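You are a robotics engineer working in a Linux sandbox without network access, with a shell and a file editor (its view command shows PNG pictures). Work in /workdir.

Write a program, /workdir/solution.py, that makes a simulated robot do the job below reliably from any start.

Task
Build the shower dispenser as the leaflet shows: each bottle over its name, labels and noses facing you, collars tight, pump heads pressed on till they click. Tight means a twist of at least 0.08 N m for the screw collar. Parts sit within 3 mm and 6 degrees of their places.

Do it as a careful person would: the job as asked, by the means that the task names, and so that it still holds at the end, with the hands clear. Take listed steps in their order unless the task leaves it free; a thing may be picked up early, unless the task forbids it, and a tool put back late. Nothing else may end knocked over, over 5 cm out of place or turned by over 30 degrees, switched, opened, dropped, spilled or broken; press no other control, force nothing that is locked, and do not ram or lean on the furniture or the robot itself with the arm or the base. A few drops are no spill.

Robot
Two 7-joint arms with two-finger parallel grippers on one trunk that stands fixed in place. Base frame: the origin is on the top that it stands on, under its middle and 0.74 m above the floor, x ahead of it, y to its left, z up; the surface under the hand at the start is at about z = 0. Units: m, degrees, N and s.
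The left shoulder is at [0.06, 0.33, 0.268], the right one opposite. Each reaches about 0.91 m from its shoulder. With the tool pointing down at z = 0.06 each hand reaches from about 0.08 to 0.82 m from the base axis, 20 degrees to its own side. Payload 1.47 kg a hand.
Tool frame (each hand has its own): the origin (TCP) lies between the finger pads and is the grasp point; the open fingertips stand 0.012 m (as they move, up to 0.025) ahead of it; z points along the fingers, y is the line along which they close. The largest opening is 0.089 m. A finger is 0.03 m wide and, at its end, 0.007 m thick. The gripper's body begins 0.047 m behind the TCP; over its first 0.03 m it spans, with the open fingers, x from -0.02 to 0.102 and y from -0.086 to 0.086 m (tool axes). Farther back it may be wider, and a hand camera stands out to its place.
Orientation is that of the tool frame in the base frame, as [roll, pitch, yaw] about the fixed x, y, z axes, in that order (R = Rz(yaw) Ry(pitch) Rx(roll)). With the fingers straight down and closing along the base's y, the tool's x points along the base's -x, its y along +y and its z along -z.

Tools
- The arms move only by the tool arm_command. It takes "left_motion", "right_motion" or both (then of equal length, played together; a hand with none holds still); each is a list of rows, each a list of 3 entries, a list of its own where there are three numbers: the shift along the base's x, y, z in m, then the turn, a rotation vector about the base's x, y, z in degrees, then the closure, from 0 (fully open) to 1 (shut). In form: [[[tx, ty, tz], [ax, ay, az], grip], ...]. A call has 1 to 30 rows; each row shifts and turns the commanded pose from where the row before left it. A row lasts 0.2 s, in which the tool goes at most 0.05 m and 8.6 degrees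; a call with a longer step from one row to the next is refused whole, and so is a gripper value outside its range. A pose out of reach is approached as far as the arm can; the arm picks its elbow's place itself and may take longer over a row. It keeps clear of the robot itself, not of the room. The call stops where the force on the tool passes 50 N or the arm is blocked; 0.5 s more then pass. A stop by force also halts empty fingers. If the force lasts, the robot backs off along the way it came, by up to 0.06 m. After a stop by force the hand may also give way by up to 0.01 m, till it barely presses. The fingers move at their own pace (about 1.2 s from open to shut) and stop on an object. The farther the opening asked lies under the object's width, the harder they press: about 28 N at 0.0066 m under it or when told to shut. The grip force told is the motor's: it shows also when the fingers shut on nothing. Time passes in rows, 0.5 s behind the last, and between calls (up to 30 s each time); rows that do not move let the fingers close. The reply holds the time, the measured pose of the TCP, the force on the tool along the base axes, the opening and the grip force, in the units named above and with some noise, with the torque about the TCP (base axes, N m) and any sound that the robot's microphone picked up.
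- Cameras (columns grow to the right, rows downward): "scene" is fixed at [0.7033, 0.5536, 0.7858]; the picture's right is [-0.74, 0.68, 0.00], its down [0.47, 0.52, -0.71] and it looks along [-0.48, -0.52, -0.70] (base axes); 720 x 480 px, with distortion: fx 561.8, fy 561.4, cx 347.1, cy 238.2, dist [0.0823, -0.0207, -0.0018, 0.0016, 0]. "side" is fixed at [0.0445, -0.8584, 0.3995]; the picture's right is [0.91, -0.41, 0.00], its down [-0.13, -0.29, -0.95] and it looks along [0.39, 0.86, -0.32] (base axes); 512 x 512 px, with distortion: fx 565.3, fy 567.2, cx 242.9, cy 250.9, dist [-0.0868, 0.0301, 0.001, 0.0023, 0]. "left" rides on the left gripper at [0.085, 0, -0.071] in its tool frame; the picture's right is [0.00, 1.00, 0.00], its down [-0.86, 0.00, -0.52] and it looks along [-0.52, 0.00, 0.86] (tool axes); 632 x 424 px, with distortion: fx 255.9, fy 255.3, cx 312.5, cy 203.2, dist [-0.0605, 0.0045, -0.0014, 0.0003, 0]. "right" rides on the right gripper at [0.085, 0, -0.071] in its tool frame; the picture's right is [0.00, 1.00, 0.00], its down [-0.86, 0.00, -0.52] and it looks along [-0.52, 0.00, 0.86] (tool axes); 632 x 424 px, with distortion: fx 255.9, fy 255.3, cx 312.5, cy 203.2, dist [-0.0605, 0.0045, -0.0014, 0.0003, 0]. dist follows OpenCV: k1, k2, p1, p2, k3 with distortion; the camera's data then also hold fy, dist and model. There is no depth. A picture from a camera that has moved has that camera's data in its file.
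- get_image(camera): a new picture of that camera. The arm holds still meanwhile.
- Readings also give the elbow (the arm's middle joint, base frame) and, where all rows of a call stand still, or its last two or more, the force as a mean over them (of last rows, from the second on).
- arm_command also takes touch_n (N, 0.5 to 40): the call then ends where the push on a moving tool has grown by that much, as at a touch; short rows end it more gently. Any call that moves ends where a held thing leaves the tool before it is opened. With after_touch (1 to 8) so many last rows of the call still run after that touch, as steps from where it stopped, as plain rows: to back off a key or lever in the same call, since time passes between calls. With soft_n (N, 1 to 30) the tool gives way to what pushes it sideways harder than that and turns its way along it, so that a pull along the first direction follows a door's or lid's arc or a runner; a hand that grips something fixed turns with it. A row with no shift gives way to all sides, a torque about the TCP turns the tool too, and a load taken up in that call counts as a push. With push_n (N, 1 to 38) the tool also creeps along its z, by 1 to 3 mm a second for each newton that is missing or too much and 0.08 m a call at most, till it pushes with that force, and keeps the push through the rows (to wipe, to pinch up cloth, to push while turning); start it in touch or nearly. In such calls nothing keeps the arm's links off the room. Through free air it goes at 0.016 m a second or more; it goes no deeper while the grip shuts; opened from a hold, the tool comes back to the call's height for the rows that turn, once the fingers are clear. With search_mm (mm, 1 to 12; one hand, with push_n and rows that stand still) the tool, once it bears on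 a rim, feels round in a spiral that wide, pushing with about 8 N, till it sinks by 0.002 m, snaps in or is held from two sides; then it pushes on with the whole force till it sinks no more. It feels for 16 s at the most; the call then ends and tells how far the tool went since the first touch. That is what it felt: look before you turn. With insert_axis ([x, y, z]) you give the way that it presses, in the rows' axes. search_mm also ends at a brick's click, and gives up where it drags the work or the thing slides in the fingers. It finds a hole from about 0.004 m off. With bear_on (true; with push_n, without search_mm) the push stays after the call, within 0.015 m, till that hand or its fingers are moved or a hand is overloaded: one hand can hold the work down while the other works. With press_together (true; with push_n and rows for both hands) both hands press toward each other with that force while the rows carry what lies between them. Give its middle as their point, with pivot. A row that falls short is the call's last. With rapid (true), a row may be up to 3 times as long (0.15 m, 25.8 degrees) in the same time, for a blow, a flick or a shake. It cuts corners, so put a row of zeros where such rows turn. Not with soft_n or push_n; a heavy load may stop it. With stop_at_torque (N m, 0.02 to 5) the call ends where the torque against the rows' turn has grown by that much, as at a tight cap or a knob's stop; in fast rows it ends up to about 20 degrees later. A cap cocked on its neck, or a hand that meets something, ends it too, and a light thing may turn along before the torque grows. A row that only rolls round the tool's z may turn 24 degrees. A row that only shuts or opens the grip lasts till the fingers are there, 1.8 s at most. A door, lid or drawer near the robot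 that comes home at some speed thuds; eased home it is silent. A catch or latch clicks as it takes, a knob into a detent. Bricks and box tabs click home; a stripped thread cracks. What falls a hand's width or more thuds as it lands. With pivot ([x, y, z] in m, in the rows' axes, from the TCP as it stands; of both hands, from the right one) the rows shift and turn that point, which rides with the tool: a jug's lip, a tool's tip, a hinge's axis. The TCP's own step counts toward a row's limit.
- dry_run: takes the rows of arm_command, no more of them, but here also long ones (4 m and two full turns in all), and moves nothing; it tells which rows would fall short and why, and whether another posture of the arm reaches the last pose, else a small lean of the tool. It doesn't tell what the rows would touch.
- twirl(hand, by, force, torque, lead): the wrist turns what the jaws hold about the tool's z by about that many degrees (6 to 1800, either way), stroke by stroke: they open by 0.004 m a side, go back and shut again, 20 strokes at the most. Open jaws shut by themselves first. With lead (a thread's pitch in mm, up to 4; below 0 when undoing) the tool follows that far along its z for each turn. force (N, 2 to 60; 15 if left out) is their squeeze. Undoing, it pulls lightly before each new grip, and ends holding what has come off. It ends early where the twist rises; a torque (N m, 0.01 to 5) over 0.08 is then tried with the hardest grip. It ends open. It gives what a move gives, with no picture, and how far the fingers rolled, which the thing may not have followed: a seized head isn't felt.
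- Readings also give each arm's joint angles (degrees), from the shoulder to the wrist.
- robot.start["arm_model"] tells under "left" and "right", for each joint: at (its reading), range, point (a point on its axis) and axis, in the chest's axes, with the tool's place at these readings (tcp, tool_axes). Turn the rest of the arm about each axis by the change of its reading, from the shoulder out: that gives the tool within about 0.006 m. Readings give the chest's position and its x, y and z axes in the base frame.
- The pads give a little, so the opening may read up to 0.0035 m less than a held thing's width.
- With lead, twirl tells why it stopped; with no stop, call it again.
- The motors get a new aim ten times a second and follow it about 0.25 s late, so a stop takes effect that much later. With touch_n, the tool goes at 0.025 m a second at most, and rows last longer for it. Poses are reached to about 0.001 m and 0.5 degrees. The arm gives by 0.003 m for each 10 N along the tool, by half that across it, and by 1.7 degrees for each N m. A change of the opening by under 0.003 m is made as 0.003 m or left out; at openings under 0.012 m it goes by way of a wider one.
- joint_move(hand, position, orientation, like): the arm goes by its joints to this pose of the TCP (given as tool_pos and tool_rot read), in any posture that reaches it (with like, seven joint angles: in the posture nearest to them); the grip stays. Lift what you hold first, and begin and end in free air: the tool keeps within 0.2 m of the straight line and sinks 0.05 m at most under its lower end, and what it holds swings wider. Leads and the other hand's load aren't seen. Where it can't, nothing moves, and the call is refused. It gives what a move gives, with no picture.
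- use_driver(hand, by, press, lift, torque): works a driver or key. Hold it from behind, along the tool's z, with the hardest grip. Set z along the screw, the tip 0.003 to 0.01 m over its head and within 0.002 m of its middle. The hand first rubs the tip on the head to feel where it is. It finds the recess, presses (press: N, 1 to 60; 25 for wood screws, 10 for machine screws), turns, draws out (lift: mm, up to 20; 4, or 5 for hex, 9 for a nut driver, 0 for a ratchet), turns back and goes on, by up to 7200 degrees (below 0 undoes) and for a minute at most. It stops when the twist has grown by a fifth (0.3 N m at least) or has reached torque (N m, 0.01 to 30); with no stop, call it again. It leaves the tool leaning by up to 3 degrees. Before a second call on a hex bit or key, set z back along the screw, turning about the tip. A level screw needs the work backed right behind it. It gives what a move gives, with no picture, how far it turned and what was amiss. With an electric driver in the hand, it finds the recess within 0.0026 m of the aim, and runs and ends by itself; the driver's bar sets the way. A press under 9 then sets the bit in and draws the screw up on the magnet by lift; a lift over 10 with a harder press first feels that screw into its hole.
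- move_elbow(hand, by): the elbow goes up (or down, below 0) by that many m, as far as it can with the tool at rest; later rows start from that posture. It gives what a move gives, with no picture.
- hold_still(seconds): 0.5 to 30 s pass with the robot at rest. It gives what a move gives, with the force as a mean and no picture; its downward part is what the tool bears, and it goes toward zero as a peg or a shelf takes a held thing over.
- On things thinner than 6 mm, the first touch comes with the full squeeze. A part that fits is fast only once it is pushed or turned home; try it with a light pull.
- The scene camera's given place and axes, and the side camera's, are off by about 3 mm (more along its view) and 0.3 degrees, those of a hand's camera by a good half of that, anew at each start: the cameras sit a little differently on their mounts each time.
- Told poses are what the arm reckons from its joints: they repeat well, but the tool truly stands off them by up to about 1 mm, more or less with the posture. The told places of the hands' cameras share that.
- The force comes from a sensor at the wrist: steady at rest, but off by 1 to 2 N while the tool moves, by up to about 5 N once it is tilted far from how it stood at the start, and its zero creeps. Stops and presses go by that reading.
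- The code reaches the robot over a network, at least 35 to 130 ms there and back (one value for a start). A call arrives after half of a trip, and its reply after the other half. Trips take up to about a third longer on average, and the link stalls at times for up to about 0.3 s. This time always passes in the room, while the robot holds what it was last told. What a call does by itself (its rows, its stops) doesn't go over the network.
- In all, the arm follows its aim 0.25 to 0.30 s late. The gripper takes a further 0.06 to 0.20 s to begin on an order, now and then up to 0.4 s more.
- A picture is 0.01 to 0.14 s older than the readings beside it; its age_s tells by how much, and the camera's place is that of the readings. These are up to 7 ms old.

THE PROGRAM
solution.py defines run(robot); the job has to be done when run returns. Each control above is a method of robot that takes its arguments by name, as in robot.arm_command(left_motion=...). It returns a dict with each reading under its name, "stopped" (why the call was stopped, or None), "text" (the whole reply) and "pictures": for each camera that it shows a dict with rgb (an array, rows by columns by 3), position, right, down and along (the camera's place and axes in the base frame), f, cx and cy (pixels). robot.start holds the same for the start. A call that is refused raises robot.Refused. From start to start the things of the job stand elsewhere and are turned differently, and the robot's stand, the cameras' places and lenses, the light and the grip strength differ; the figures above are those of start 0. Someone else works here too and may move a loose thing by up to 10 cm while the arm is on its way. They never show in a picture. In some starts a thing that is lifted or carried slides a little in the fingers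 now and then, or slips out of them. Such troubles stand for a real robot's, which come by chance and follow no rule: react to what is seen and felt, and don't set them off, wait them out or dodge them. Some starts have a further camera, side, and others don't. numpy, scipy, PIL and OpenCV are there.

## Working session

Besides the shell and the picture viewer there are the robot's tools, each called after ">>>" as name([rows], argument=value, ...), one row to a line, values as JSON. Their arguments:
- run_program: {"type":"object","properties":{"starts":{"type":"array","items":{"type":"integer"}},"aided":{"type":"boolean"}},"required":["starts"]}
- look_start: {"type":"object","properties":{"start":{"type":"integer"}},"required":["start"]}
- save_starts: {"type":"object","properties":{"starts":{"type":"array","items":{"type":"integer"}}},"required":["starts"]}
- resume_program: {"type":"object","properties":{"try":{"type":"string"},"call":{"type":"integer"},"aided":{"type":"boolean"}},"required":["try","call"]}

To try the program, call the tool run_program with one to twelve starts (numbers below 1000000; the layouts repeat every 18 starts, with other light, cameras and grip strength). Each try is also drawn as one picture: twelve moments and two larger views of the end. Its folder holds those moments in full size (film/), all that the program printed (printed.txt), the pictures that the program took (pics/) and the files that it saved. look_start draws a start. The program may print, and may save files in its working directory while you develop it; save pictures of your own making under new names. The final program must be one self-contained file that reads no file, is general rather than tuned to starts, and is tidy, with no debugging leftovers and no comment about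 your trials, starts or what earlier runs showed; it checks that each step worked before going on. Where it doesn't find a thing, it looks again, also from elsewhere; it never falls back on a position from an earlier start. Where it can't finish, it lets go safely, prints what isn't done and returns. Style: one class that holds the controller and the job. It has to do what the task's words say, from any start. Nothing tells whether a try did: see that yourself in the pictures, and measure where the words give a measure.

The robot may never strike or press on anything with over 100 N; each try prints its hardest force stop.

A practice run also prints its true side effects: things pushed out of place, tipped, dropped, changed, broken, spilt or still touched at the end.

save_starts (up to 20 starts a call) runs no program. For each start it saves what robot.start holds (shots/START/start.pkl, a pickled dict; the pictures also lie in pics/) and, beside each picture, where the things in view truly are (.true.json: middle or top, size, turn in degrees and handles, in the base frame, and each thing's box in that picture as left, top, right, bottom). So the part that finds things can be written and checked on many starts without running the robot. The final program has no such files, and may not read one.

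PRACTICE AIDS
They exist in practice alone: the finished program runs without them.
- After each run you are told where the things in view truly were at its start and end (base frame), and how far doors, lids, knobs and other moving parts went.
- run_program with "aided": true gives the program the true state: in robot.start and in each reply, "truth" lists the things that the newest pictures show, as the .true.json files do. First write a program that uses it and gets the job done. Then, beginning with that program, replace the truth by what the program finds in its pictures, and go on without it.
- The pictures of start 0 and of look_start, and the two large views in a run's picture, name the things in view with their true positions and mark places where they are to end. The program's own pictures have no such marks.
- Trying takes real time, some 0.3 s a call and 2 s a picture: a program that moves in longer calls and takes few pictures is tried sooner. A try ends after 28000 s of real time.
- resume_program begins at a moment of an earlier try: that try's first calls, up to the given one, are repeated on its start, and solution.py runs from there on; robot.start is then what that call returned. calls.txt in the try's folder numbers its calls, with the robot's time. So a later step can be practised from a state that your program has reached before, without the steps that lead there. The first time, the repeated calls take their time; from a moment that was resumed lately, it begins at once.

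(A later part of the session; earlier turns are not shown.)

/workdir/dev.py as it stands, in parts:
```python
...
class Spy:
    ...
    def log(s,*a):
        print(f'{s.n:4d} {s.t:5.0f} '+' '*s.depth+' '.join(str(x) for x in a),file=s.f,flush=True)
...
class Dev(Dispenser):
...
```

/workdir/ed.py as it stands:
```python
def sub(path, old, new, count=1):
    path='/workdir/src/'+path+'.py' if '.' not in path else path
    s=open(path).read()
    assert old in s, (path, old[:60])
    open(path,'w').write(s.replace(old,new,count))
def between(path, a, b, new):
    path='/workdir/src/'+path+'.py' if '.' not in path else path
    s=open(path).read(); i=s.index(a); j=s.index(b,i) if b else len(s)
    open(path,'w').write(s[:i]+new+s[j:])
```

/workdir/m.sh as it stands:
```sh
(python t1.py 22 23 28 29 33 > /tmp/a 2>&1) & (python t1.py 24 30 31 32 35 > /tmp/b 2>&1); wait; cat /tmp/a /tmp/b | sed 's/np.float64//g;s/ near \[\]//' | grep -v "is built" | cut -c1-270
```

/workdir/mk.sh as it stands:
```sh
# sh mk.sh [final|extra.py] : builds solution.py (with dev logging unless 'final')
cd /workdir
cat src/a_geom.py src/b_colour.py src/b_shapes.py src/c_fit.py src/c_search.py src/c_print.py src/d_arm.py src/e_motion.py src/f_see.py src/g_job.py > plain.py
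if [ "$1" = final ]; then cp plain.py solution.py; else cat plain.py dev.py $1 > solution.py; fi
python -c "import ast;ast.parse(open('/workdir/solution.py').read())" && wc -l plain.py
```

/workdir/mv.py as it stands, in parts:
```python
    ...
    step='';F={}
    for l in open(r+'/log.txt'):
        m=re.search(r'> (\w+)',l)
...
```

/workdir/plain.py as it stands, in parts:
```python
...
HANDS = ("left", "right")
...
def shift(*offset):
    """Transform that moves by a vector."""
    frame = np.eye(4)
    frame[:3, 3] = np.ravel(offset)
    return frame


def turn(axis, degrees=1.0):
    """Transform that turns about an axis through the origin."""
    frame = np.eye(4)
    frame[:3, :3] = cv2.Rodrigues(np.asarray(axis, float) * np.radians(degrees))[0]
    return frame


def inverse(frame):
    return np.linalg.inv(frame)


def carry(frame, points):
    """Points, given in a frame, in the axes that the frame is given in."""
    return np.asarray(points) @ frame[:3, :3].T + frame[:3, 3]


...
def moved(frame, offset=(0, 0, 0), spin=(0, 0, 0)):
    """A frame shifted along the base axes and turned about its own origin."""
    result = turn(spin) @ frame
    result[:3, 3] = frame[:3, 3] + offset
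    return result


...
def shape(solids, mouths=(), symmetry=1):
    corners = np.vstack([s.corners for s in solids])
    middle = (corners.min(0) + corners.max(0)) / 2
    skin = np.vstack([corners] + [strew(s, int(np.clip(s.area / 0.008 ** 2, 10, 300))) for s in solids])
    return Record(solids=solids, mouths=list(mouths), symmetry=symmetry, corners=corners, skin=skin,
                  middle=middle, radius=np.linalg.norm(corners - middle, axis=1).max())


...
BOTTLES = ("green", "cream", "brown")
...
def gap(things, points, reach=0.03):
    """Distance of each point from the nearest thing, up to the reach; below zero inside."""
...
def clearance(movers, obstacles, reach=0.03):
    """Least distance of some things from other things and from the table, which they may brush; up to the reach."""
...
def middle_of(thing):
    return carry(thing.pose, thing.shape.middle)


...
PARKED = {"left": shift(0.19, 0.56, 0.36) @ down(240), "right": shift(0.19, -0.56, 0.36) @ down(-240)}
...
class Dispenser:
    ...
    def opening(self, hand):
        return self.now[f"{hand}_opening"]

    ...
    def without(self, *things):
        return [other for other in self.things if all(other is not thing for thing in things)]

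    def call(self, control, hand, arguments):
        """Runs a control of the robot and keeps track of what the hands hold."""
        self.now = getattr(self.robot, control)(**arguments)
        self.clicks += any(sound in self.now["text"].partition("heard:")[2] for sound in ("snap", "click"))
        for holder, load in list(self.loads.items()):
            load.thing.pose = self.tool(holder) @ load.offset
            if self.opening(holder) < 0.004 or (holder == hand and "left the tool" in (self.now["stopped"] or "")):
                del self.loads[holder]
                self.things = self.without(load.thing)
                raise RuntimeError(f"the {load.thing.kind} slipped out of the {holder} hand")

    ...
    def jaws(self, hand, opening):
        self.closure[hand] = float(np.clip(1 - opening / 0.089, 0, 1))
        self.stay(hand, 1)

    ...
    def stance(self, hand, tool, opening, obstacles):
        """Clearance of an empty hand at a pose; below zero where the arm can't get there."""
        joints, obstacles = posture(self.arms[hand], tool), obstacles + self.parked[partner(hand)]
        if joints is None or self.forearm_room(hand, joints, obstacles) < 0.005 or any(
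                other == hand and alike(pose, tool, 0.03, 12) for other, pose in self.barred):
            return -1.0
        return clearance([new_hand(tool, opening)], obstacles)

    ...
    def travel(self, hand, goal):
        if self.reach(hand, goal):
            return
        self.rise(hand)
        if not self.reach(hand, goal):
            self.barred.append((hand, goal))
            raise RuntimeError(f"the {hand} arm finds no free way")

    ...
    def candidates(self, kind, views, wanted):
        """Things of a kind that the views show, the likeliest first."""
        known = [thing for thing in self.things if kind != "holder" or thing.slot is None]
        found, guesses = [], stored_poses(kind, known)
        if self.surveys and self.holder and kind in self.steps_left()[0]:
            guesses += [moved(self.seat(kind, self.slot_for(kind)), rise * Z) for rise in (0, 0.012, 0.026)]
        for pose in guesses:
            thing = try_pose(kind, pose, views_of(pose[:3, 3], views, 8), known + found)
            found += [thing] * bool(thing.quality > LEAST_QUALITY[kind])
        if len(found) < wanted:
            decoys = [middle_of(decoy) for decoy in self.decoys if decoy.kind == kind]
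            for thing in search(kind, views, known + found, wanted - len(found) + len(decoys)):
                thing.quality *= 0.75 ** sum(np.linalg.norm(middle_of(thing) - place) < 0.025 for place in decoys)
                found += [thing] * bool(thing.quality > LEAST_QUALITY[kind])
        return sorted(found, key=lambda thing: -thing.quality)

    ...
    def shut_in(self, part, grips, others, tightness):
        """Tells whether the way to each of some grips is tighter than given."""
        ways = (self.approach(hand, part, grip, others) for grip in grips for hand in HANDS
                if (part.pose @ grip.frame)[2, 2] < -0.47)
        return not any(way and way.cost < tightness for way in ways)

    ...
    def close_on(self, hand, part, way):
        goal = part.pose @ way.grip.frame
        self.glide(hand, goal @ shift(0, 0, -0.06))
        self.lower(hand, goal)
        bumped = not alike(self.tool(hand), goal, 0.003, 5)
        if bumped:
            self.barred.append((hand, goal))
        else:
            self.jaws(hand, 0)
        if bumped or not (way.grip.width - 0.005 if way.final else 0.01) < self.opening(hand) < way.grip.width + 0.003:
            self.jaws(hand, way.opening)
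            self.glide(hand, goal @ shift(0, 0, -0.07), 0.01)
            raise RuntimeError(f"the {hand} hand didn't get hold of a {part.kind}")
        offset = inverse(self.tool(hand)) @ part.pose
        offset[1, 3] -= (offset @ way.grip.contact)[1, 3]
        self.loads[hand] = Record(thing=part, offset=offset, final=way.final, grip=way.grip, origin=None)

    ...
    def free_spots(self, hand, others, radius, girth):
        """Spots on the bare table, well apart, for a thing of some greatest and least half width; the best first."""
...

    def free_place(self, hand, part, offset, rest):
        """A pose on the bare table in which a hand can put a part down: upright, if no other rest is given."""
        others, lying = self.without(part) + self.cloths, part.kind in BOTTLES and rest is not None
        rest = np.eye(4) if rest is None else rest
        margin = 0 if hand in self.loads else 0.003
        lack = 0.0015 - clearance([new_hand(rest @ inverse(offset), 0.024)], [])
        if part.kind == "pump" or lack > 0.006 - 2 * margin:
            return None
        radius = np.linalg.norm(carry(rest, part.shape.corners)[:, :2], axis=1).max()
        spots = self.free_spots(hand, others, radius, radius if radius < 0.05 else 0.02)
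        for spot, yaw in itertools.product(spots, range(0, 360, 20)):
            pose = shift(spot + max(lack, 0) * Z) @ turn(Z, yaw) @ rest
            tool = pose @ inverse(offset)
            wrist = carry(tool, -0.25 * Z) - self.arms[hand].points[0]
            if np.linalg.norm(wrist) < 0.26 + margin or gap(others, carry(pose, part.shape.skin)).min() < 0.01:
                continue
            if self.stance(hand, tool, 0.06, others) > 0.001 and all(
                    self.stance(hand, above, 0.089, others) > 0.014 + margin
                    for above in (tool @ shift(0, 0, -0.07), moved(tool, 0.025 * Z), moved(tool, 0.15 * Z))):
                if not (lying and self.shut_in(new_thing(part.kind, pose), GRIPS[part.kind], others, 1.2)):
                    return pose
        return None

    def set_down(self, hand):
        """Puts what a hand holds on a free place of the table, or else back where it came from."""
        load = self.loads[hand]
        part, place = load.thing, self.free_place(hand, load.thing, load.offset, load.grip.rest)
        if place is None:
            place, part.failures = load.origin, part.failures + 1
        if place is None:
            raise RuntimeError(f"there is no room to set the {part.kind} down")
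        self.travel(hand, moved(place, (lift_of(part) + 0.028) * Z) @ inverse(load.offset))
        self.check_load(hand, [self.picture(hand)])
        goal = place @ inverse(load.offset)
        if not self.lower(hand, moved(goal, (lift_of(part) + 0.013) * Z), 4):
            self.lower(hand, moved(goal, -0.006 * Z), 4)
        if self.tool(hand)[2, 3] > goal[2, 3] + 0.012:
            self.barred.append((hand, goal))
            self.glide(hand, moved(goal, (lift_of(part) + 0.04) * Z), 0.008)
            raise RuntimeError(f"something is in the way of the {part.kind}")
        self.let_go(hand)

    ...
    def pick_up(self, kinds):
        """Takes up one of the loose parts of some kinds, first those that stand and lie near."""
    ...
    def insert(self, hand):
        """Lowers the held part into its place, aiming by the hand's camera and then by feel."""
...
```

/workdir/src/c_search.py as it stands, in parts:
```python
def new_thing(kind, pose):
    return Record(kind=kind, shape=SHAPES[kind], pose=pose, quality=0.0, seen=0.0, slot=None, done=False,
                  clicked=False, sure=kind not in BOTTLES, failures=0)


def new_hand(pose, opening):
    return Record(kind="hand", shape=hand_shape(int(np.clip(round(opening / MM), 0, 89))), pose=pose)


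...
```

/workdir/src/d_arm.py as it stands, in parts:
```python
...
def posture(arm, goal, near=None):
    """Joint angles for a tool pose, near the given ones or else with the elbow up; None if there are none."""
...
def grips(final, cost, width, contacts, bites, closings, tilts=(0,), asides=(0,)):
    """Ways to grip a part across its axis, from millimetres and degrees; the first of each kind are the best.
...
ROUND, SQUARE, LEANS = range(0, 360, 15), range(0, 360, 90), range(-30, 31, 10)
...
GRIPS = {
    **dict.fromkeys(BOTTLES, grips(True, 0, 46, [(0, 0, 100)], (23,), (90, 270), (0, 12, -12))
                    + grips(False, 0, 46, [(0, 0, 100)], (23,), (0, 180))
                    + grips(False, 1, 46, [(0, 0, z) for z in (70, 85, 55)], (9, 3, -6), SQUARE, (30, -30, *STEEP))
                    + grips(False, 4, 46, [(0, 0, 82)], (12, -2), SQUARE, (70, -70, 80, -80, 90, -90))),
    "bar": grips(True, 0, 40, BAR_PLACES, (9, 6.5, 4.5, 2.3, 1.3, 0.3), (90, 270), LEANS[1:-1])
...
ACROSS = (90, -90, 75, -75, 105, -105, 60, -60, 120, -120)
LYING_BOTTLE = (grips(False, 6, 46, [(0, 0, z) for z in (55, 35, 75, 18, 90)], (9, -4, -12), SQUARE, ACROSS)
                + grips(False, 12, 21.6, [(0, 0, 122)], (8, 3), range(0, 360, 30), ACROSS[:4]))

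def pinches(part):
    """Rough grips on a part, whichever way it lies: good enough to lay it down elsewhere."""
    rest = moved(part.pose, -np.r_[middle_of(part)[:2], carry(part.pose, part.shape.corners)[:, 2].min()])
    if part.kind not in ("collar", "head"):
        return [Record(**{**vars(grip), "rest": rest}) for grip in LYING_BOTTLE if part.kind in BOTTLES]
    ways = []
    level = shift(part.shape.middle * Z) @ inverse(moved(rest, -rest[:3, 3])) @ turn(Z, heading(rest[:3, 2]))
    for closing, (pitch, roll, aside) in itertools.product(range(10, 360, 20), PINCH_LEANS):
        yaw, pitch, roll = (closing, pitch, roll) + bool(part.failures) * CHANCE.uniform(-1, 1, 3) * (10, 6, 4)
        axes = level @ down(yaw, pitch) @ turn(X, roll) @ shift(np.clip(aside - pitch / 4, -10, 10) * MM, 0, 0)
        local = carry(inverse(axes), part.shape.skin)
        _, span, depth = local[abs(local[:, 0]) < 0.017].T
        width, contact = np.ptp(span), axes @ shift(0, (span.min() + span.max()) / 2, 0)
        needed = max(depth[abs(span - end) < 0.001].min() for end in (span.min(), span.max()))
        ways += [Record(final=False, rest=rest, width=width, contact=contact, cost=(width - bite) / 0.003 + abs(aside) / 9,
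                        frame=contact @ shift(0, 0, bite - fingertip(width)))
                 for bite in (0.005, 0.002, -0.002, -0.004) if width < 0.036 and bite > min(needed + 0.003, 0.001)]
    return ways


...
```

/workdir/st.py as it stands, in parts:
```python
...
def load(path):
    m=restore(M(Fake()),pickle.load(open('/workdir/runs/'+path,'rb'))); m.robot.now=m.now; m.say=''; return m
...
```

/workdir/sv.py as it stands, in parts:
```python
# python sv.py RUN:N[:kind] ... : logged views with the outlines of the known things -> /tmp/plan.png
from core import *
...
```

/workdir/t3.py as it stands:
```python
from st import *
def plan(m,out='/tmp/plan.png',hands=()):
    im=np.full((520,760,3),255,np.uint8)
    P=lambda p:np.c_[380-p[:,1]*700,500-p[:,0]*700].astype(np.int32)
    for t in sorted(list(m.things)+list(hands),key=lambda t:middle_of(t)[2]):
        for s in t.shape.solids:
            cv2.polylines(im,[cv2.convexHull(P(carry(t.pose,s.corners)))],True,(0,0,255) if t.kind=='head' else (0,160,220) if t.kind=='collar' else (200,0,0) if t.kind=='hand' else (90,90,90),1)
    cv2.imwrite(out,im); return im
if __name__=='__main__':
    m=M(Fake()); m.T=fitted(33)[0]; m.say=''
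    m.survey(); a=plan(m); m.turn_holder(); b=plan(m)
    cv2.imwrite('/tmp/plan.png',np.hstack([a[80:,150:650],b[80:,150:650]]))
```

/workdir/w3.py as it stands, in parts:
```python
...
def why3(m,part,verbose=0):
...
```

```bash
cd /workdir && for f in runs/01[1-9]_*/log.txt; do awk -v f=$f '/> take/{n++} /slipped out/{print f, "take#" n, "t=" $2, $6}' $f; done | sed 's/runs\///;s/\/log.txt//' | awk '{printf "%s | ", $0} END{print ""}'; ls -d runs/01[1-9]_* | wc -l; grep -h "didn't get hold\|isn't where" runs/01[6-9]_*/log.txt | awk '{$1=""; print}' | sort -n | cut -c1-80 | awk '{printf "%s |", $0}'
```

```text
011_start14 take#6 t=646 bar | 011_start4 take#5 t=451 bar | 011_start5 take#4 t=462 bar | 011_start5 take#13 t=1422 head | 012_start17 take#4 t=400 bar | 013_start7 take#2 t=381 green | 013_start7 take#8 t=992 bar | 016_start47 take#13 t=1274 head | 017_start45 take#4 t=422 bar | 017_start55 take#3 t=365 cream | 017_start55 take#6 t=552 bar | 018_start86 take#6 t=529 bar | 019_start56 take#2 t=452 green | 019_start76 take#3 t=347 cream | 019_start86 take#5 t=488 brown | 019_start92 take#1 t=400 cream | 
61
 125 !! slide_holder the holder isn't where it was | 127 !! slide_holder the holder isn't where it was | 133 !! slide_holder the holder isn't where it was | 199 !! take the right hand didn't get hold of a head | 237 !! slide_holder the holder isn't where it was | 316 !! take the right hand didn't get hold of a head | 333 !! insert the holder isn't where it was | 365 !! slide_holder the holder isn't where it was | 394 !! insert the holder isn't where it was | 541 !! insert the holder isn't where it was | 567 !! insert the holder isn't where it was | 586 !! slide_holder the holder isn't where it was | 586 !! study a green isn't where it seemed to be | 684 !!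 take the right hand didn't get hold of a collar | 864 !! take the right hand didn't get hold of a collar | 878 !! take the right hand didn't get hold of a collar | 979 !! take the collar isn't where it was | 1035 !! take the collar isn't where it was | 1072 !! take the collar isn't where it was | 1089 !! take the collar isn't where it was | 1142 !! take the collar isn't where it was | 1198 !! take the collar isn't where it was | 1252 !! take the collar isn't where it was | 1266 !! take the right hand didn't get hold of a head | 1270 !! take the collar isn't where it was | 1278 !! take the right hand didn't get hold of a collar | 1298 !! hand_over the left hand didn't get hold of a head | 1309 !! take the collar isn't where it was | 1327 !! take the collar isn't where it was | 1364 !! take the collar isn't where it was | 1382 !! take the collar isn't where it was | 1389 !! take the right hand didn't get hold of a head | 1442 !! take the collar isn't where it was | 1471 !! take the right hand didn't get hold of a head | 1495 !! take the collar isn't where it was | 1518 !! hand_over the left hand didn't get hold of a head | 1552 !! take the collar isn't where it was | 1578 !! hand_over the left hand didn't get hold of a head | 1608 !! take the collar isn't where it was | 1640 !! hand_over the left hand didn't get hold of a head | 1663 !! take the collar isn't where it was | 1698 !! hand_over the left hand didn't get hold of a head | 1763 !! hand_over the left hand didn't get hold of a head | 1825 !! hand_over the left hand didn't get hold of a head |
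```

```bash
cd /workdir && cat > /tmp/e11.py <<'EOF'
import sys; sys.path.insert(0,'/workdir')
from ed import *
between('d_arm','LYING_BOTTLE = (','def pinches','''LONG_PINCHES = {
    **dict.fromkeys(BOTTLES, grips(False, 12, 46, [(0, 0, z) for z in (55, 35, 75, 18, 90)], (9, -4, -12), SQUARE, ACROSS)
                    + grips(False, 18, 21.6, [(0, 0, 122)], (8, 3), ROUND, ACROSS[:6])),
    "bar": grips(False, 12, 40, [(x, 0, 4) for x in (95, -95, 117, -117)], (6.5, 2.3, 0), (90, 270), LEANS),
    "pump": [grip for width, z in ((15, -20), (7.5, 31), (5, -52), (5, -80), (5, -108))
             for grip in grips(False, 12 + abs(z) / 30, width, [(0, 0, z)], (3, 1), ROUND, ACROSS[:6])],
}


''')
sub('d_arm','''    if part.kind not in ("collar", "head"):
        return [Record(**{**vars(grip), "rest": rest}) for grip in LYING_BOTTLE if part.kind in BOTTLES]''','''    if part.kind in LONG_PINCHES:
        return [Record(**{**vars(grip), "rest": rest}) for grip in LONG_PINCHES[part.kind]]''')
sub('d_arm','cost=(width - bite) / 0.003 + abs(aside) / 9,','cost=5 + (width - bite) / 0.003 + abs(aside) / 9,')
sub('g_job','''        others, lying = self.without(part) + self.cloths, part.kind in BOTTLES and rest is not None
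''','''        others, lying = self.without(part) + self.cloths, part.kind in LONG_PINCHES and rest is not None
''')
sub('g_job','''        if part.kind == "pump" or lack >''','''        if (part.kind == "pump" and not lying) or lack >''')
sub('g_job','(way.grip.width - 0.005 if way.final else 0.01)','(way.grip.width - 0.005 if way.final else way.grip.width / 2)')
sub('e_motion','self.opening(holder) < 0.004','self.opening(holder) < 0.002')
EOF
python /tmp/e11.py && sh mk.sh; RUNS="019_start51 019_start76 019_start91 019_start93 019_start99 019_start103"; rm -f /tmp/bad_*; ((timeout 400 python mc2.py brown 6 1 $RUNS; timeout 160 python mc2.py bar 6 1 $RUNS) > /tmp/a 2>&1 & ( timeout 560 python mc2.py pump 4 1 $RUNS) > /tmp/b 2>&1; wait); cut -c1-200 /tmp/a /tmp/b
```

```text
1939 plain.py
FAIL _start51 5 [227.5 267.4  46.3] z [-8.1 -5.9  0. ] -0 bar  brL18*P brL18*P brL18*P brL18*P brL18*P brL18*P brL18*P brL18*P brL18 {'no hand gets a good grip on '}
FAIL _start76 1 [562.7 167.9  22.8] z [10.   0.1  0. ] 10 leaflet  brNONE brNONE brNONE brNONE {'there is no way to grip a br'}
FAIL _start91 3 [228.  115.   22.8] z [ 3.2 -9.5  0. ] 2 holder  brNONE brNONE brNONE brNONE {'there is no way to grip a br'}
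FAIL _start91 6 [319.3  41.3  57.9] z [-9.3 -3.7  0. ] -0 cream  brL19*P brL17*P brL17*P brL17*P brL17*P brL17*P brL17*P brL17*P brL17 {'no hand gets a good grip on '}
brown bad 4 of 36
FAIL _start91 3 [195.5 277.   12. ] z [ 0.  0. 10.] 58 column  baNONE[5s] baNONE[5s] baNONE[5s] baNONE[5s] {'there is no way to grip a ba'}
FAIL _start99 6 [ 367.2 -158.7   39. ] z [ 0.  0. 10.] -0 holder  baNONE[6s] baNONE[6s] baNONE[6s] baNONE[6s] {'there is no way to grip a ba'}
bar bad 2 of 36
FAIL _start51 2 [ 420.9 -152.3   25.9] z [-5.3  8.4  0.7] 2 leaflet  puNONE[9s] puNONE[8s] puNONE[8s] puNONE[9s] {'there is no way to grip a pu'}
FAIL _start76 1 [312.4 -81.2   8. ] z [-0.  10.   0.7] 3 holder  puNONE puNONE[6s] puNONE[7s] puNONE[7s] {'there is no way to grip a pu'}
FAIL _start76 4 [ 583.9 -127.1   11. ] z [-9.4 -3.4  0.7] -0 leaflet  {'no camera gets a close view '}
  ok _start91 3  puNONE[6s] puR22*[3s]P puR6* ['there is no way to grip a pu']
FAIL _start93 2 [522.1 -88.1  10.9] z [ 5.5 -8.4  0.7] 0 leaflet  {'no camera gets a close view '}
FAIL _start93 3 [ 238.4 -270.3   15.8] z [8.1 5.8 0.7] -0 pump board  puNONE[10s] puNONE[10s] puNONE[10s] puNONE[10s] {'there is no way to grip a pu'}
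FAIL start103 4 [ 426.  -200.5   16. ] z [4.8 8.7 0.7] -0 pump board  puNONE[9s] puNONE[9s] puNONE[9s] puNONE[9s] {'there is no way to grip a pu'}
pump bad 6 of 24
```

```bash
cd /workdir && cat > /tmp/q13.py <<'EOF'
import sys; sys.path.insert(0,'/workdir')
from w3 import *
import core; core.in_sight=lambda *a:1
ims=[]
for kind,run,k in (('brown','51',5),('brown','91',6),('bar','91',3)):
    m=load(f'019_start{run}/state_make_room.pkl'); m.things,m.cloths,m.sides=pickle.load(open(f'/tmp/bad_{kind}__start{run}_{k}.pkl','rb')); m.holder=[t for t in m.things if t.kind=='holder'][0]
    for h in HANDS: m.robot.put(h,PARKED[h],posture(m.arms[h],PARKED[h]))
    m.now=m.robot.now; p=[t for t in m.things if t.kind==kind][0]
    if kind=='brown': m.pick_up((kind,)); m.set_down(list(m.loads)[0])
    why3(m,p); ims.append(plan(m,hands=m.cloths))
cv2.imwrite('/tmp/plan.png',cv2.resize(np.hstack(ims),None,fx=.7,fy=.7,interpolation=cv2.INTER_AREA))
EOF
timeout 500 python /tmp/q13.py
```

```text
part brown [180.   45.6  22.8] z [-8.1 -5.9  0. ] x [ -0.  -0. -10.]Traceback (most recent call last):
  File "/tmp/q13.py", line 10, in <module>
    why3(m,p); ims.append(plan(m,hands=m.cloths))
    ~~~~^^^^^
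  File "/workdir/w3.py", line 21, in why3
    elif C[tag+'nodetour']>3 or not m.detour(hand,part,inverse(grip.frame),grip.rest): r='nodetour'
                                    ~~~~~~~~^^^^^^^^^^^^^^^^^^^^^^^^^^^^^^^^^^^^^^^^^
  File "<string>", line 1412, in detour
AttributeError: 'NoneType' object has no attribute 'rest'
```

View /tmp/plan.png

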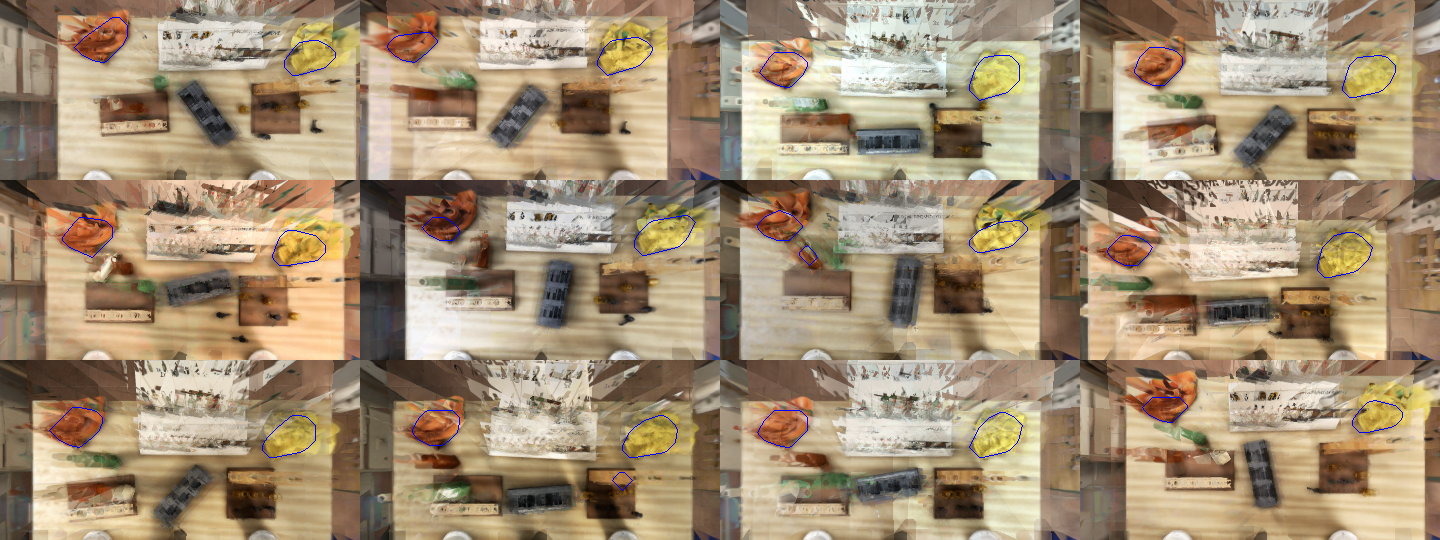

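```bash
cd /workdir && sed -i 's/inverse(grip.frame),grip.rest)/inverse(grip.frame),grip)/' w3.py st.py && timeout 500 python /tmp/q13.py
```

```text
part brown [180.   45.6  22.8] z [-8.1 -5.9  0. ] x [ -0.  -0. -10.]
  left {'Nhits mast': 46, 'Nnodetour': 2, 'Ntable': 18, 'POK': 29, 'Pback': 6, 'Phits green': 52, 'Phits mast': 63, 'Pself': 108}
  right {'Nhits mast': 46, 'Nnodetour': 2, 'Ntable': 18, 'POK': 29, 'Pback': 6, 'Phits green': 52, 'Phits mast': 63, 'Pself': 108}
part brown [440.  375.6  22.8] z [ 7.8 -6.2 -0. ] x [ -0.  -0. -10.]
  left {'Nback': 8, 'Nforearm': 2, 'Nhits leaflet': 34, 'Nnodetour': 4, 'Ntable': 18, 'POK': 111, 'Pback': 21, 'Phits leaflet': 18, 'Pself': 108}
  right {'Nhits leaflet': 34, 'Nik': 14, 'Ntable': 18, 'Phits leaflet': 18, 'Pik': 132, 'Pself': 108}
part bar [195.5 277.   12. ] z [ 0.  0. 10.] x [5.2 8.5 0. ]
  left {'Fback': 2, 'Fhits bottle board': 123, 'Fhits mast': 2, 'Fik': 63, 'Fself': 2, 'Ftable': 12, 'Pback': 3, 'Phits bottle board': 74, 'Phits mast': 11, 'Pik': 64, 'Ptable': 16}
  right {'Fclosed': 36, 'Fforearm': 28, 'Fhits bottle board': 123, 'Fhits mast': 2, 'Fik': 1, 'Fself': 2, 'Ftable': 12, 'Pback': 3, 'Pclosed': 29, 'Pforearm': 27, 'Phits bottle board': 74, 'Phits mast': 11, 'Pik': 2, 'Pnodetour': 6, 'Ptable': 16}
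```

View /tmp/plan.png

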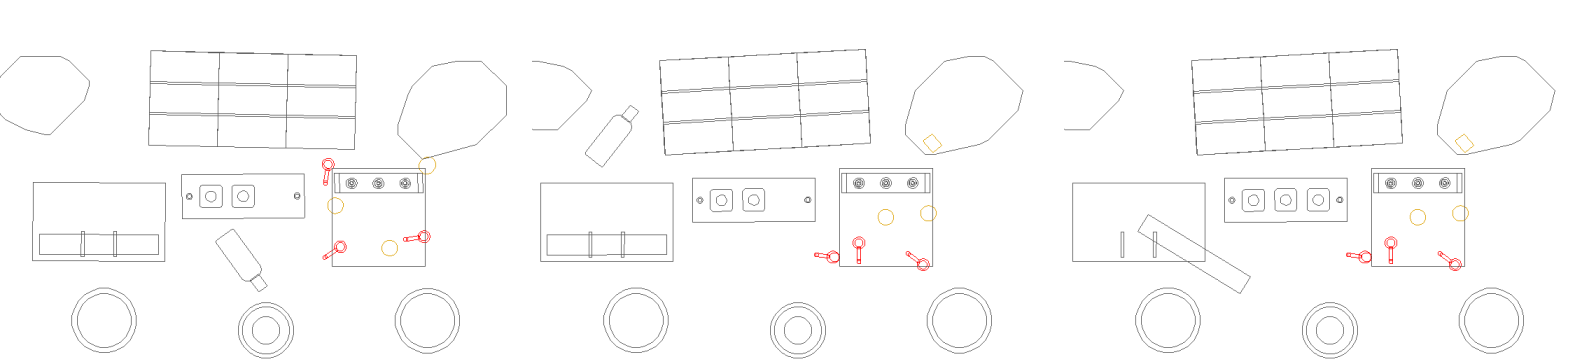

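```bash
cd /workdir && cat > /tmp/e12.py <<'EOF'
import sys; sys.path.insert(0,'/workdir')
from ed import *
between('g_job','    def free_place(self','    def set_down(','''    def free_place(self, hand, part, offset, rest):
        """A pose on the bare table in which a hand can put a part down: upright, if no other rest is given."""
        others, margin = self.without(part) + self.cloths, 0 if hand in self.loads else 0.003
        next_grips = [grip for grip in GRIPS[part.kind] if grip.cost < 4 and part.kind in LONG_PINCHES and rest is not None]
        rest = np.eye(4) if rest is None else rest
        lack = 0.0015 - clearance([new_hand(rest @ inverse(offset), 0.024)], [])
        if (part.kind == "pump" and not next_grips) or lack > 0.006 - 2 * margin:
            return None
        radius = np.linalg.norm(carry(rest, part.shape.corners)[:, :2], axis=1).max()
        spots = self.free_spots(hand, others, radius, radius if radius < 0.05 else 0.02)
        for spot, yaw in itertools.product(spots, range(0, 360, 20)):
            pose = shift(spot + max(lack, 0) * Z) @ turn(Z, yaw) @ rest
            tool = pose @ inverse(offset)
            wrist = carry(tool, -0.25 * Z) - self.arms[hand].points[0]
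            if np.linalg.norm(wrist) < 0.26 + margin or gap(others, carry(pose, part.shape.skin)).min() < 0.01:
                continue
            if self.stance(hand, tool, 0.06, others) < 0.001 or any(
                    self.stance(hand, above, 0.089, others) < 0.014 + margin
                    for above in (tool @ shift(0, 0, -0.07), moved(tool, 0.025 * Z), moved(tool, 0.15 * Z))):
                continue
            if not next_grips or not self.shut_in(new_thing(part.kind, pose), next_grips, others, 1.2):
                return pose
        return None

''')
sub('f_see','''                thing.quality *= 0.75 ** sum(np.linalg.norm(middle_of(thing) - place) < 0.025 for place in decoys)
''','''                doubts = [np.linalg.norm(middle_of(thing) - place) < 0.025 for place in decoys]
                thing.quality *= 0.75 ** sum(doubts + [gap(self.cloths, middle_of(thing)[None])[0] < 0])
''')
EOF
python /tmp/e12.py && sh mk.sh; grep "adopt.*collar\|study.*collar" runs/019_start91/log.txt | cut -c1-150; sed -n '/^def search/,/^def [a-z_]*(.*):$/p' src/c_search.py; RUNS="019_start51 019_start76 019_start91 019_start93 019_start97 019_start56"; rm -f /tmp/bad_*; ((timeout 560 python mc2.py brown 8 2 $RUNS) > /tmp/a 2>&1 & ( timeout 560 python mc2.py head 4 1 $RUNS) > /tmp/b 2>&1; wait); cut -c1-200 /tmp/a /tmp/b
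```

```text
1941 plain.py
  24    41   < adopt cpu0 collar [ 278.8 -266.2   18.1] y-112.3 t0.1 q0.59 ERR [ 0.8  0.8 -0.9] dy0.0 truetilt 0 
  24    41   < adopt cpu0 collar [ 270.9 -179.2   19. ] y88.9 t1.2 q0.50 ERR [0.9 0.8 0. ] dy0.0 truetilt 0 
  24    41   < adopt cpu0 collar [ 422.  -274.4   11.4] y-139.3 t90.1 q0.27 ERR [144.   -7.4  -7.6] dy0.0 truetilt 0 
 285   626  > study collar [ 270.9 -179.2   19. ] y88.9 t1.2 q0.50
 297   646  < study cpu2 collar [ 270.9 -179.3   17.9] y-92.5 t0.0 q0.54 ERR [ 0.9  0.7 -1.1] dy0.0 truetilt 0 
 331   786  > study collar [ 278.8 -266.2   18.1] y-112.3 t0.1 q0.59
 340   801  < study cpu2 collar [ 278.5 -266.5   18.2] y-103.6 t0.0 q0.56 ERR [ 0.5  0.5 -0.8] dy0.0 truetilt 0 
 379   969  > study collar [ 422.  -274.4   11.4] y-139.3 t90.1 q0.27
 397  1000  < study cpu9 collar [262.5 -74.7  15.2] y141.8 t21.4 q0.60 ERR [ 0.5  1.3 -0.8] dy0.0 truetilt 22 
def search(kind, views, known, wanted=1, places=()):
    """Up to so many things of a kind that the views show apart from the known things."""
    for view in views:
        hide(view, known)
    found, taken = [], []
    for place in list(places) or [place for sign in SIGNS[kind] for place in hints(views, *sign)]:
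        near = views_of(place, views)
        if len(near) > 1:
            found.append(best_near(kind, place, near, known))
    for thing in sorted(found, key=lambda t: -t.quality):
        if len(taken) < wanted and is_new(thing, taken):
            taken.append(polish(thing, views_of(middle_of(thing), views, 8), known + taken))
    return taken


FAIL _start76 1 [592.6  75.   25.8] z [-5.2 -8.5  0. ] -0 leaflet  {'no camera gets a close view '}
FAIL _start76 4 [ 580.2 -115.1   25.8] z [-7.9  6.2  0. ] -0 leaflet  {'no camera gets a close view '}
  ok _start56 6  brNONE brNONE brL27*P brL8*s brL1 ['there is no way to grip a br', 'there is no way to grip a br']
brown bad 2 of 48
FAIL _start51 1 [388.   12.4  14.1] z [-3.7  8.9  2.6] -0 holder  heNONE[5s] heNONE[5s] heNONE[5s] heNONE[5s] {'there is no way to grip a he'}
FAIL _start51 2 [277.2 -16.3  49.1] z [-9.2  2.8  2.6] 0 holder  heNONE[12s] heNONE[12s] heNONE[12s] heNONE[12s] {'there is no way to grip a he'}
FAIL _start76 1 [447.1 -44.6  14.1] z [-1.5  9.5  2.6] 3 holder  heNONE[4s] heNONE[4s] heNONE[4s] heNONE[5s] {'there is no way to grip a he'}
FAIL _start76 3 [441.6   0.8  15.2] z [ 7.1 -7.1  0. ] 1 holder  heNONE[6s] heNONE[6s] heNONE[6s] heNONE[6s] {'there is no way to grip a he'}
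  ok _start93 2  heNONE[5s] heNONE[5s] heNONE[5s] heL40*[5s]P heL13* ['there is no way to grip a he', 'there is no way to grip a he', 'there is no way to grip a he']
head bad 4 of 24
```

```bash
cd /workdir && python - <<'EOF'
from ed import *
sub('f_see','wanted - len(found) + len(decoys)):','wanted - len(found) + len(decoys) + 1):')
EOF
cat > x4.py <<'EOF'
DROPS={'104':['pump'],'105':['pump'],'106':['pump','collar'],'107':['collar'],'108':['collar','head'],'109':['pump']}.get(os.getcwd().rstrip('/').split('start')[-1].split('/')[0],[])
_ins=Dev.insert
def _insert(s,hand):
    k=s.loads[hand].thing.kind
    if k in DROPS:
        DROPS.remove(k); s.robot.log('DROP',k); t=s.tool(hand); t[:2,3]+=0.45*(s.holder.pose[:2,3]-t[:2,3])-(0.03,0); t[2,3]=0.33 if k=='pump' else 0.2
        s.travel(hand,t); s.jaws(hand,0.06); s.jaws(hand,0)
    return _ins(s,hand)
Dev.insert=_insert
EOF
sh mk.sh x4.py; timeout 570 sh m.sh | grep -v '^  '
```

```text
1941 plain.py
22  Hr3/3 grL0 brL0 crL7*s crL0 baL2 puR1 puR0 puR0 coR5[7s] coR3[3s] coR1 heR1 heR1 heR18*[8s]P heR5* bad 22 sim 1495 cpu 86
23  ? Hr18/18 ? grL0 crL0 brL0 baL3 puR1 puR0 puR0 coR3[3s] coR2 coR4[3s] heR1 heR1 heR21*P heR7*[4s] bad 0 sim 1486 cpu 163
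28  Hr7/7 crL0 grL18*P grR10*s grL0 brL8*s brL0 baL1 puR0 puR0 puR1 coR2 coR2 coR7*[5s]s coR0 heR2 heR1 heR1 bad 0 sim 1584 cpu 83
29  Hl5/5 brL2 crL1 grL10*s grL0 baL3 puR0 puR0 puR0 coR3[3s] coR3 coR4 heR1 heR2 heR2 bad 0 sim 1417 cpu 62
33  ? Hl6/6 ? brL0 grL0 crL0 baL3 puR1 puR1 puR0 coR3[3s] coR2 coR3 heR20*[10s]P heR1 heR2 heR0 bad 0 sim 1454 cpu 108
24  ? Hr14/14 ? grL0 crL0 brL9*s brL0 baL1 puR1 puR0 puR0 coR2 coR2 coR4 heR1 heR1 heR22*P heR6* bad 0 sim 1549 cpu 90
30  Hr25/25 brL0 grL0 crL0 baL1 puR1 puR1 puR1 coR1 coR2 coR3 heR3 heR3 heR5* bad 0 sim 1405 cpu 97
31  Hl16/16 grL0 crL0 brL0 baL1 puR1 puR0 puR0 coR3[3s] coR2 coR1 heR2 heR1 heR6* bad 0 sim 1393 cpu 65
32  Hr19/19 crL0 grL6*s grL0 brL8*s brR0 baL1 puR0 puR0 puR0 coR4[4s] coR2 coR3 heR1 heR1 heR1 bad 0 sim 1492 cpu 99
35  Hr8/8 crL0 brL0 grL0 baL1 puR1 puR0 puR1 coR2[3s] coR2 coR2 heR1 heR1 heR5* bad 0 sim 1400 cpu 74
```

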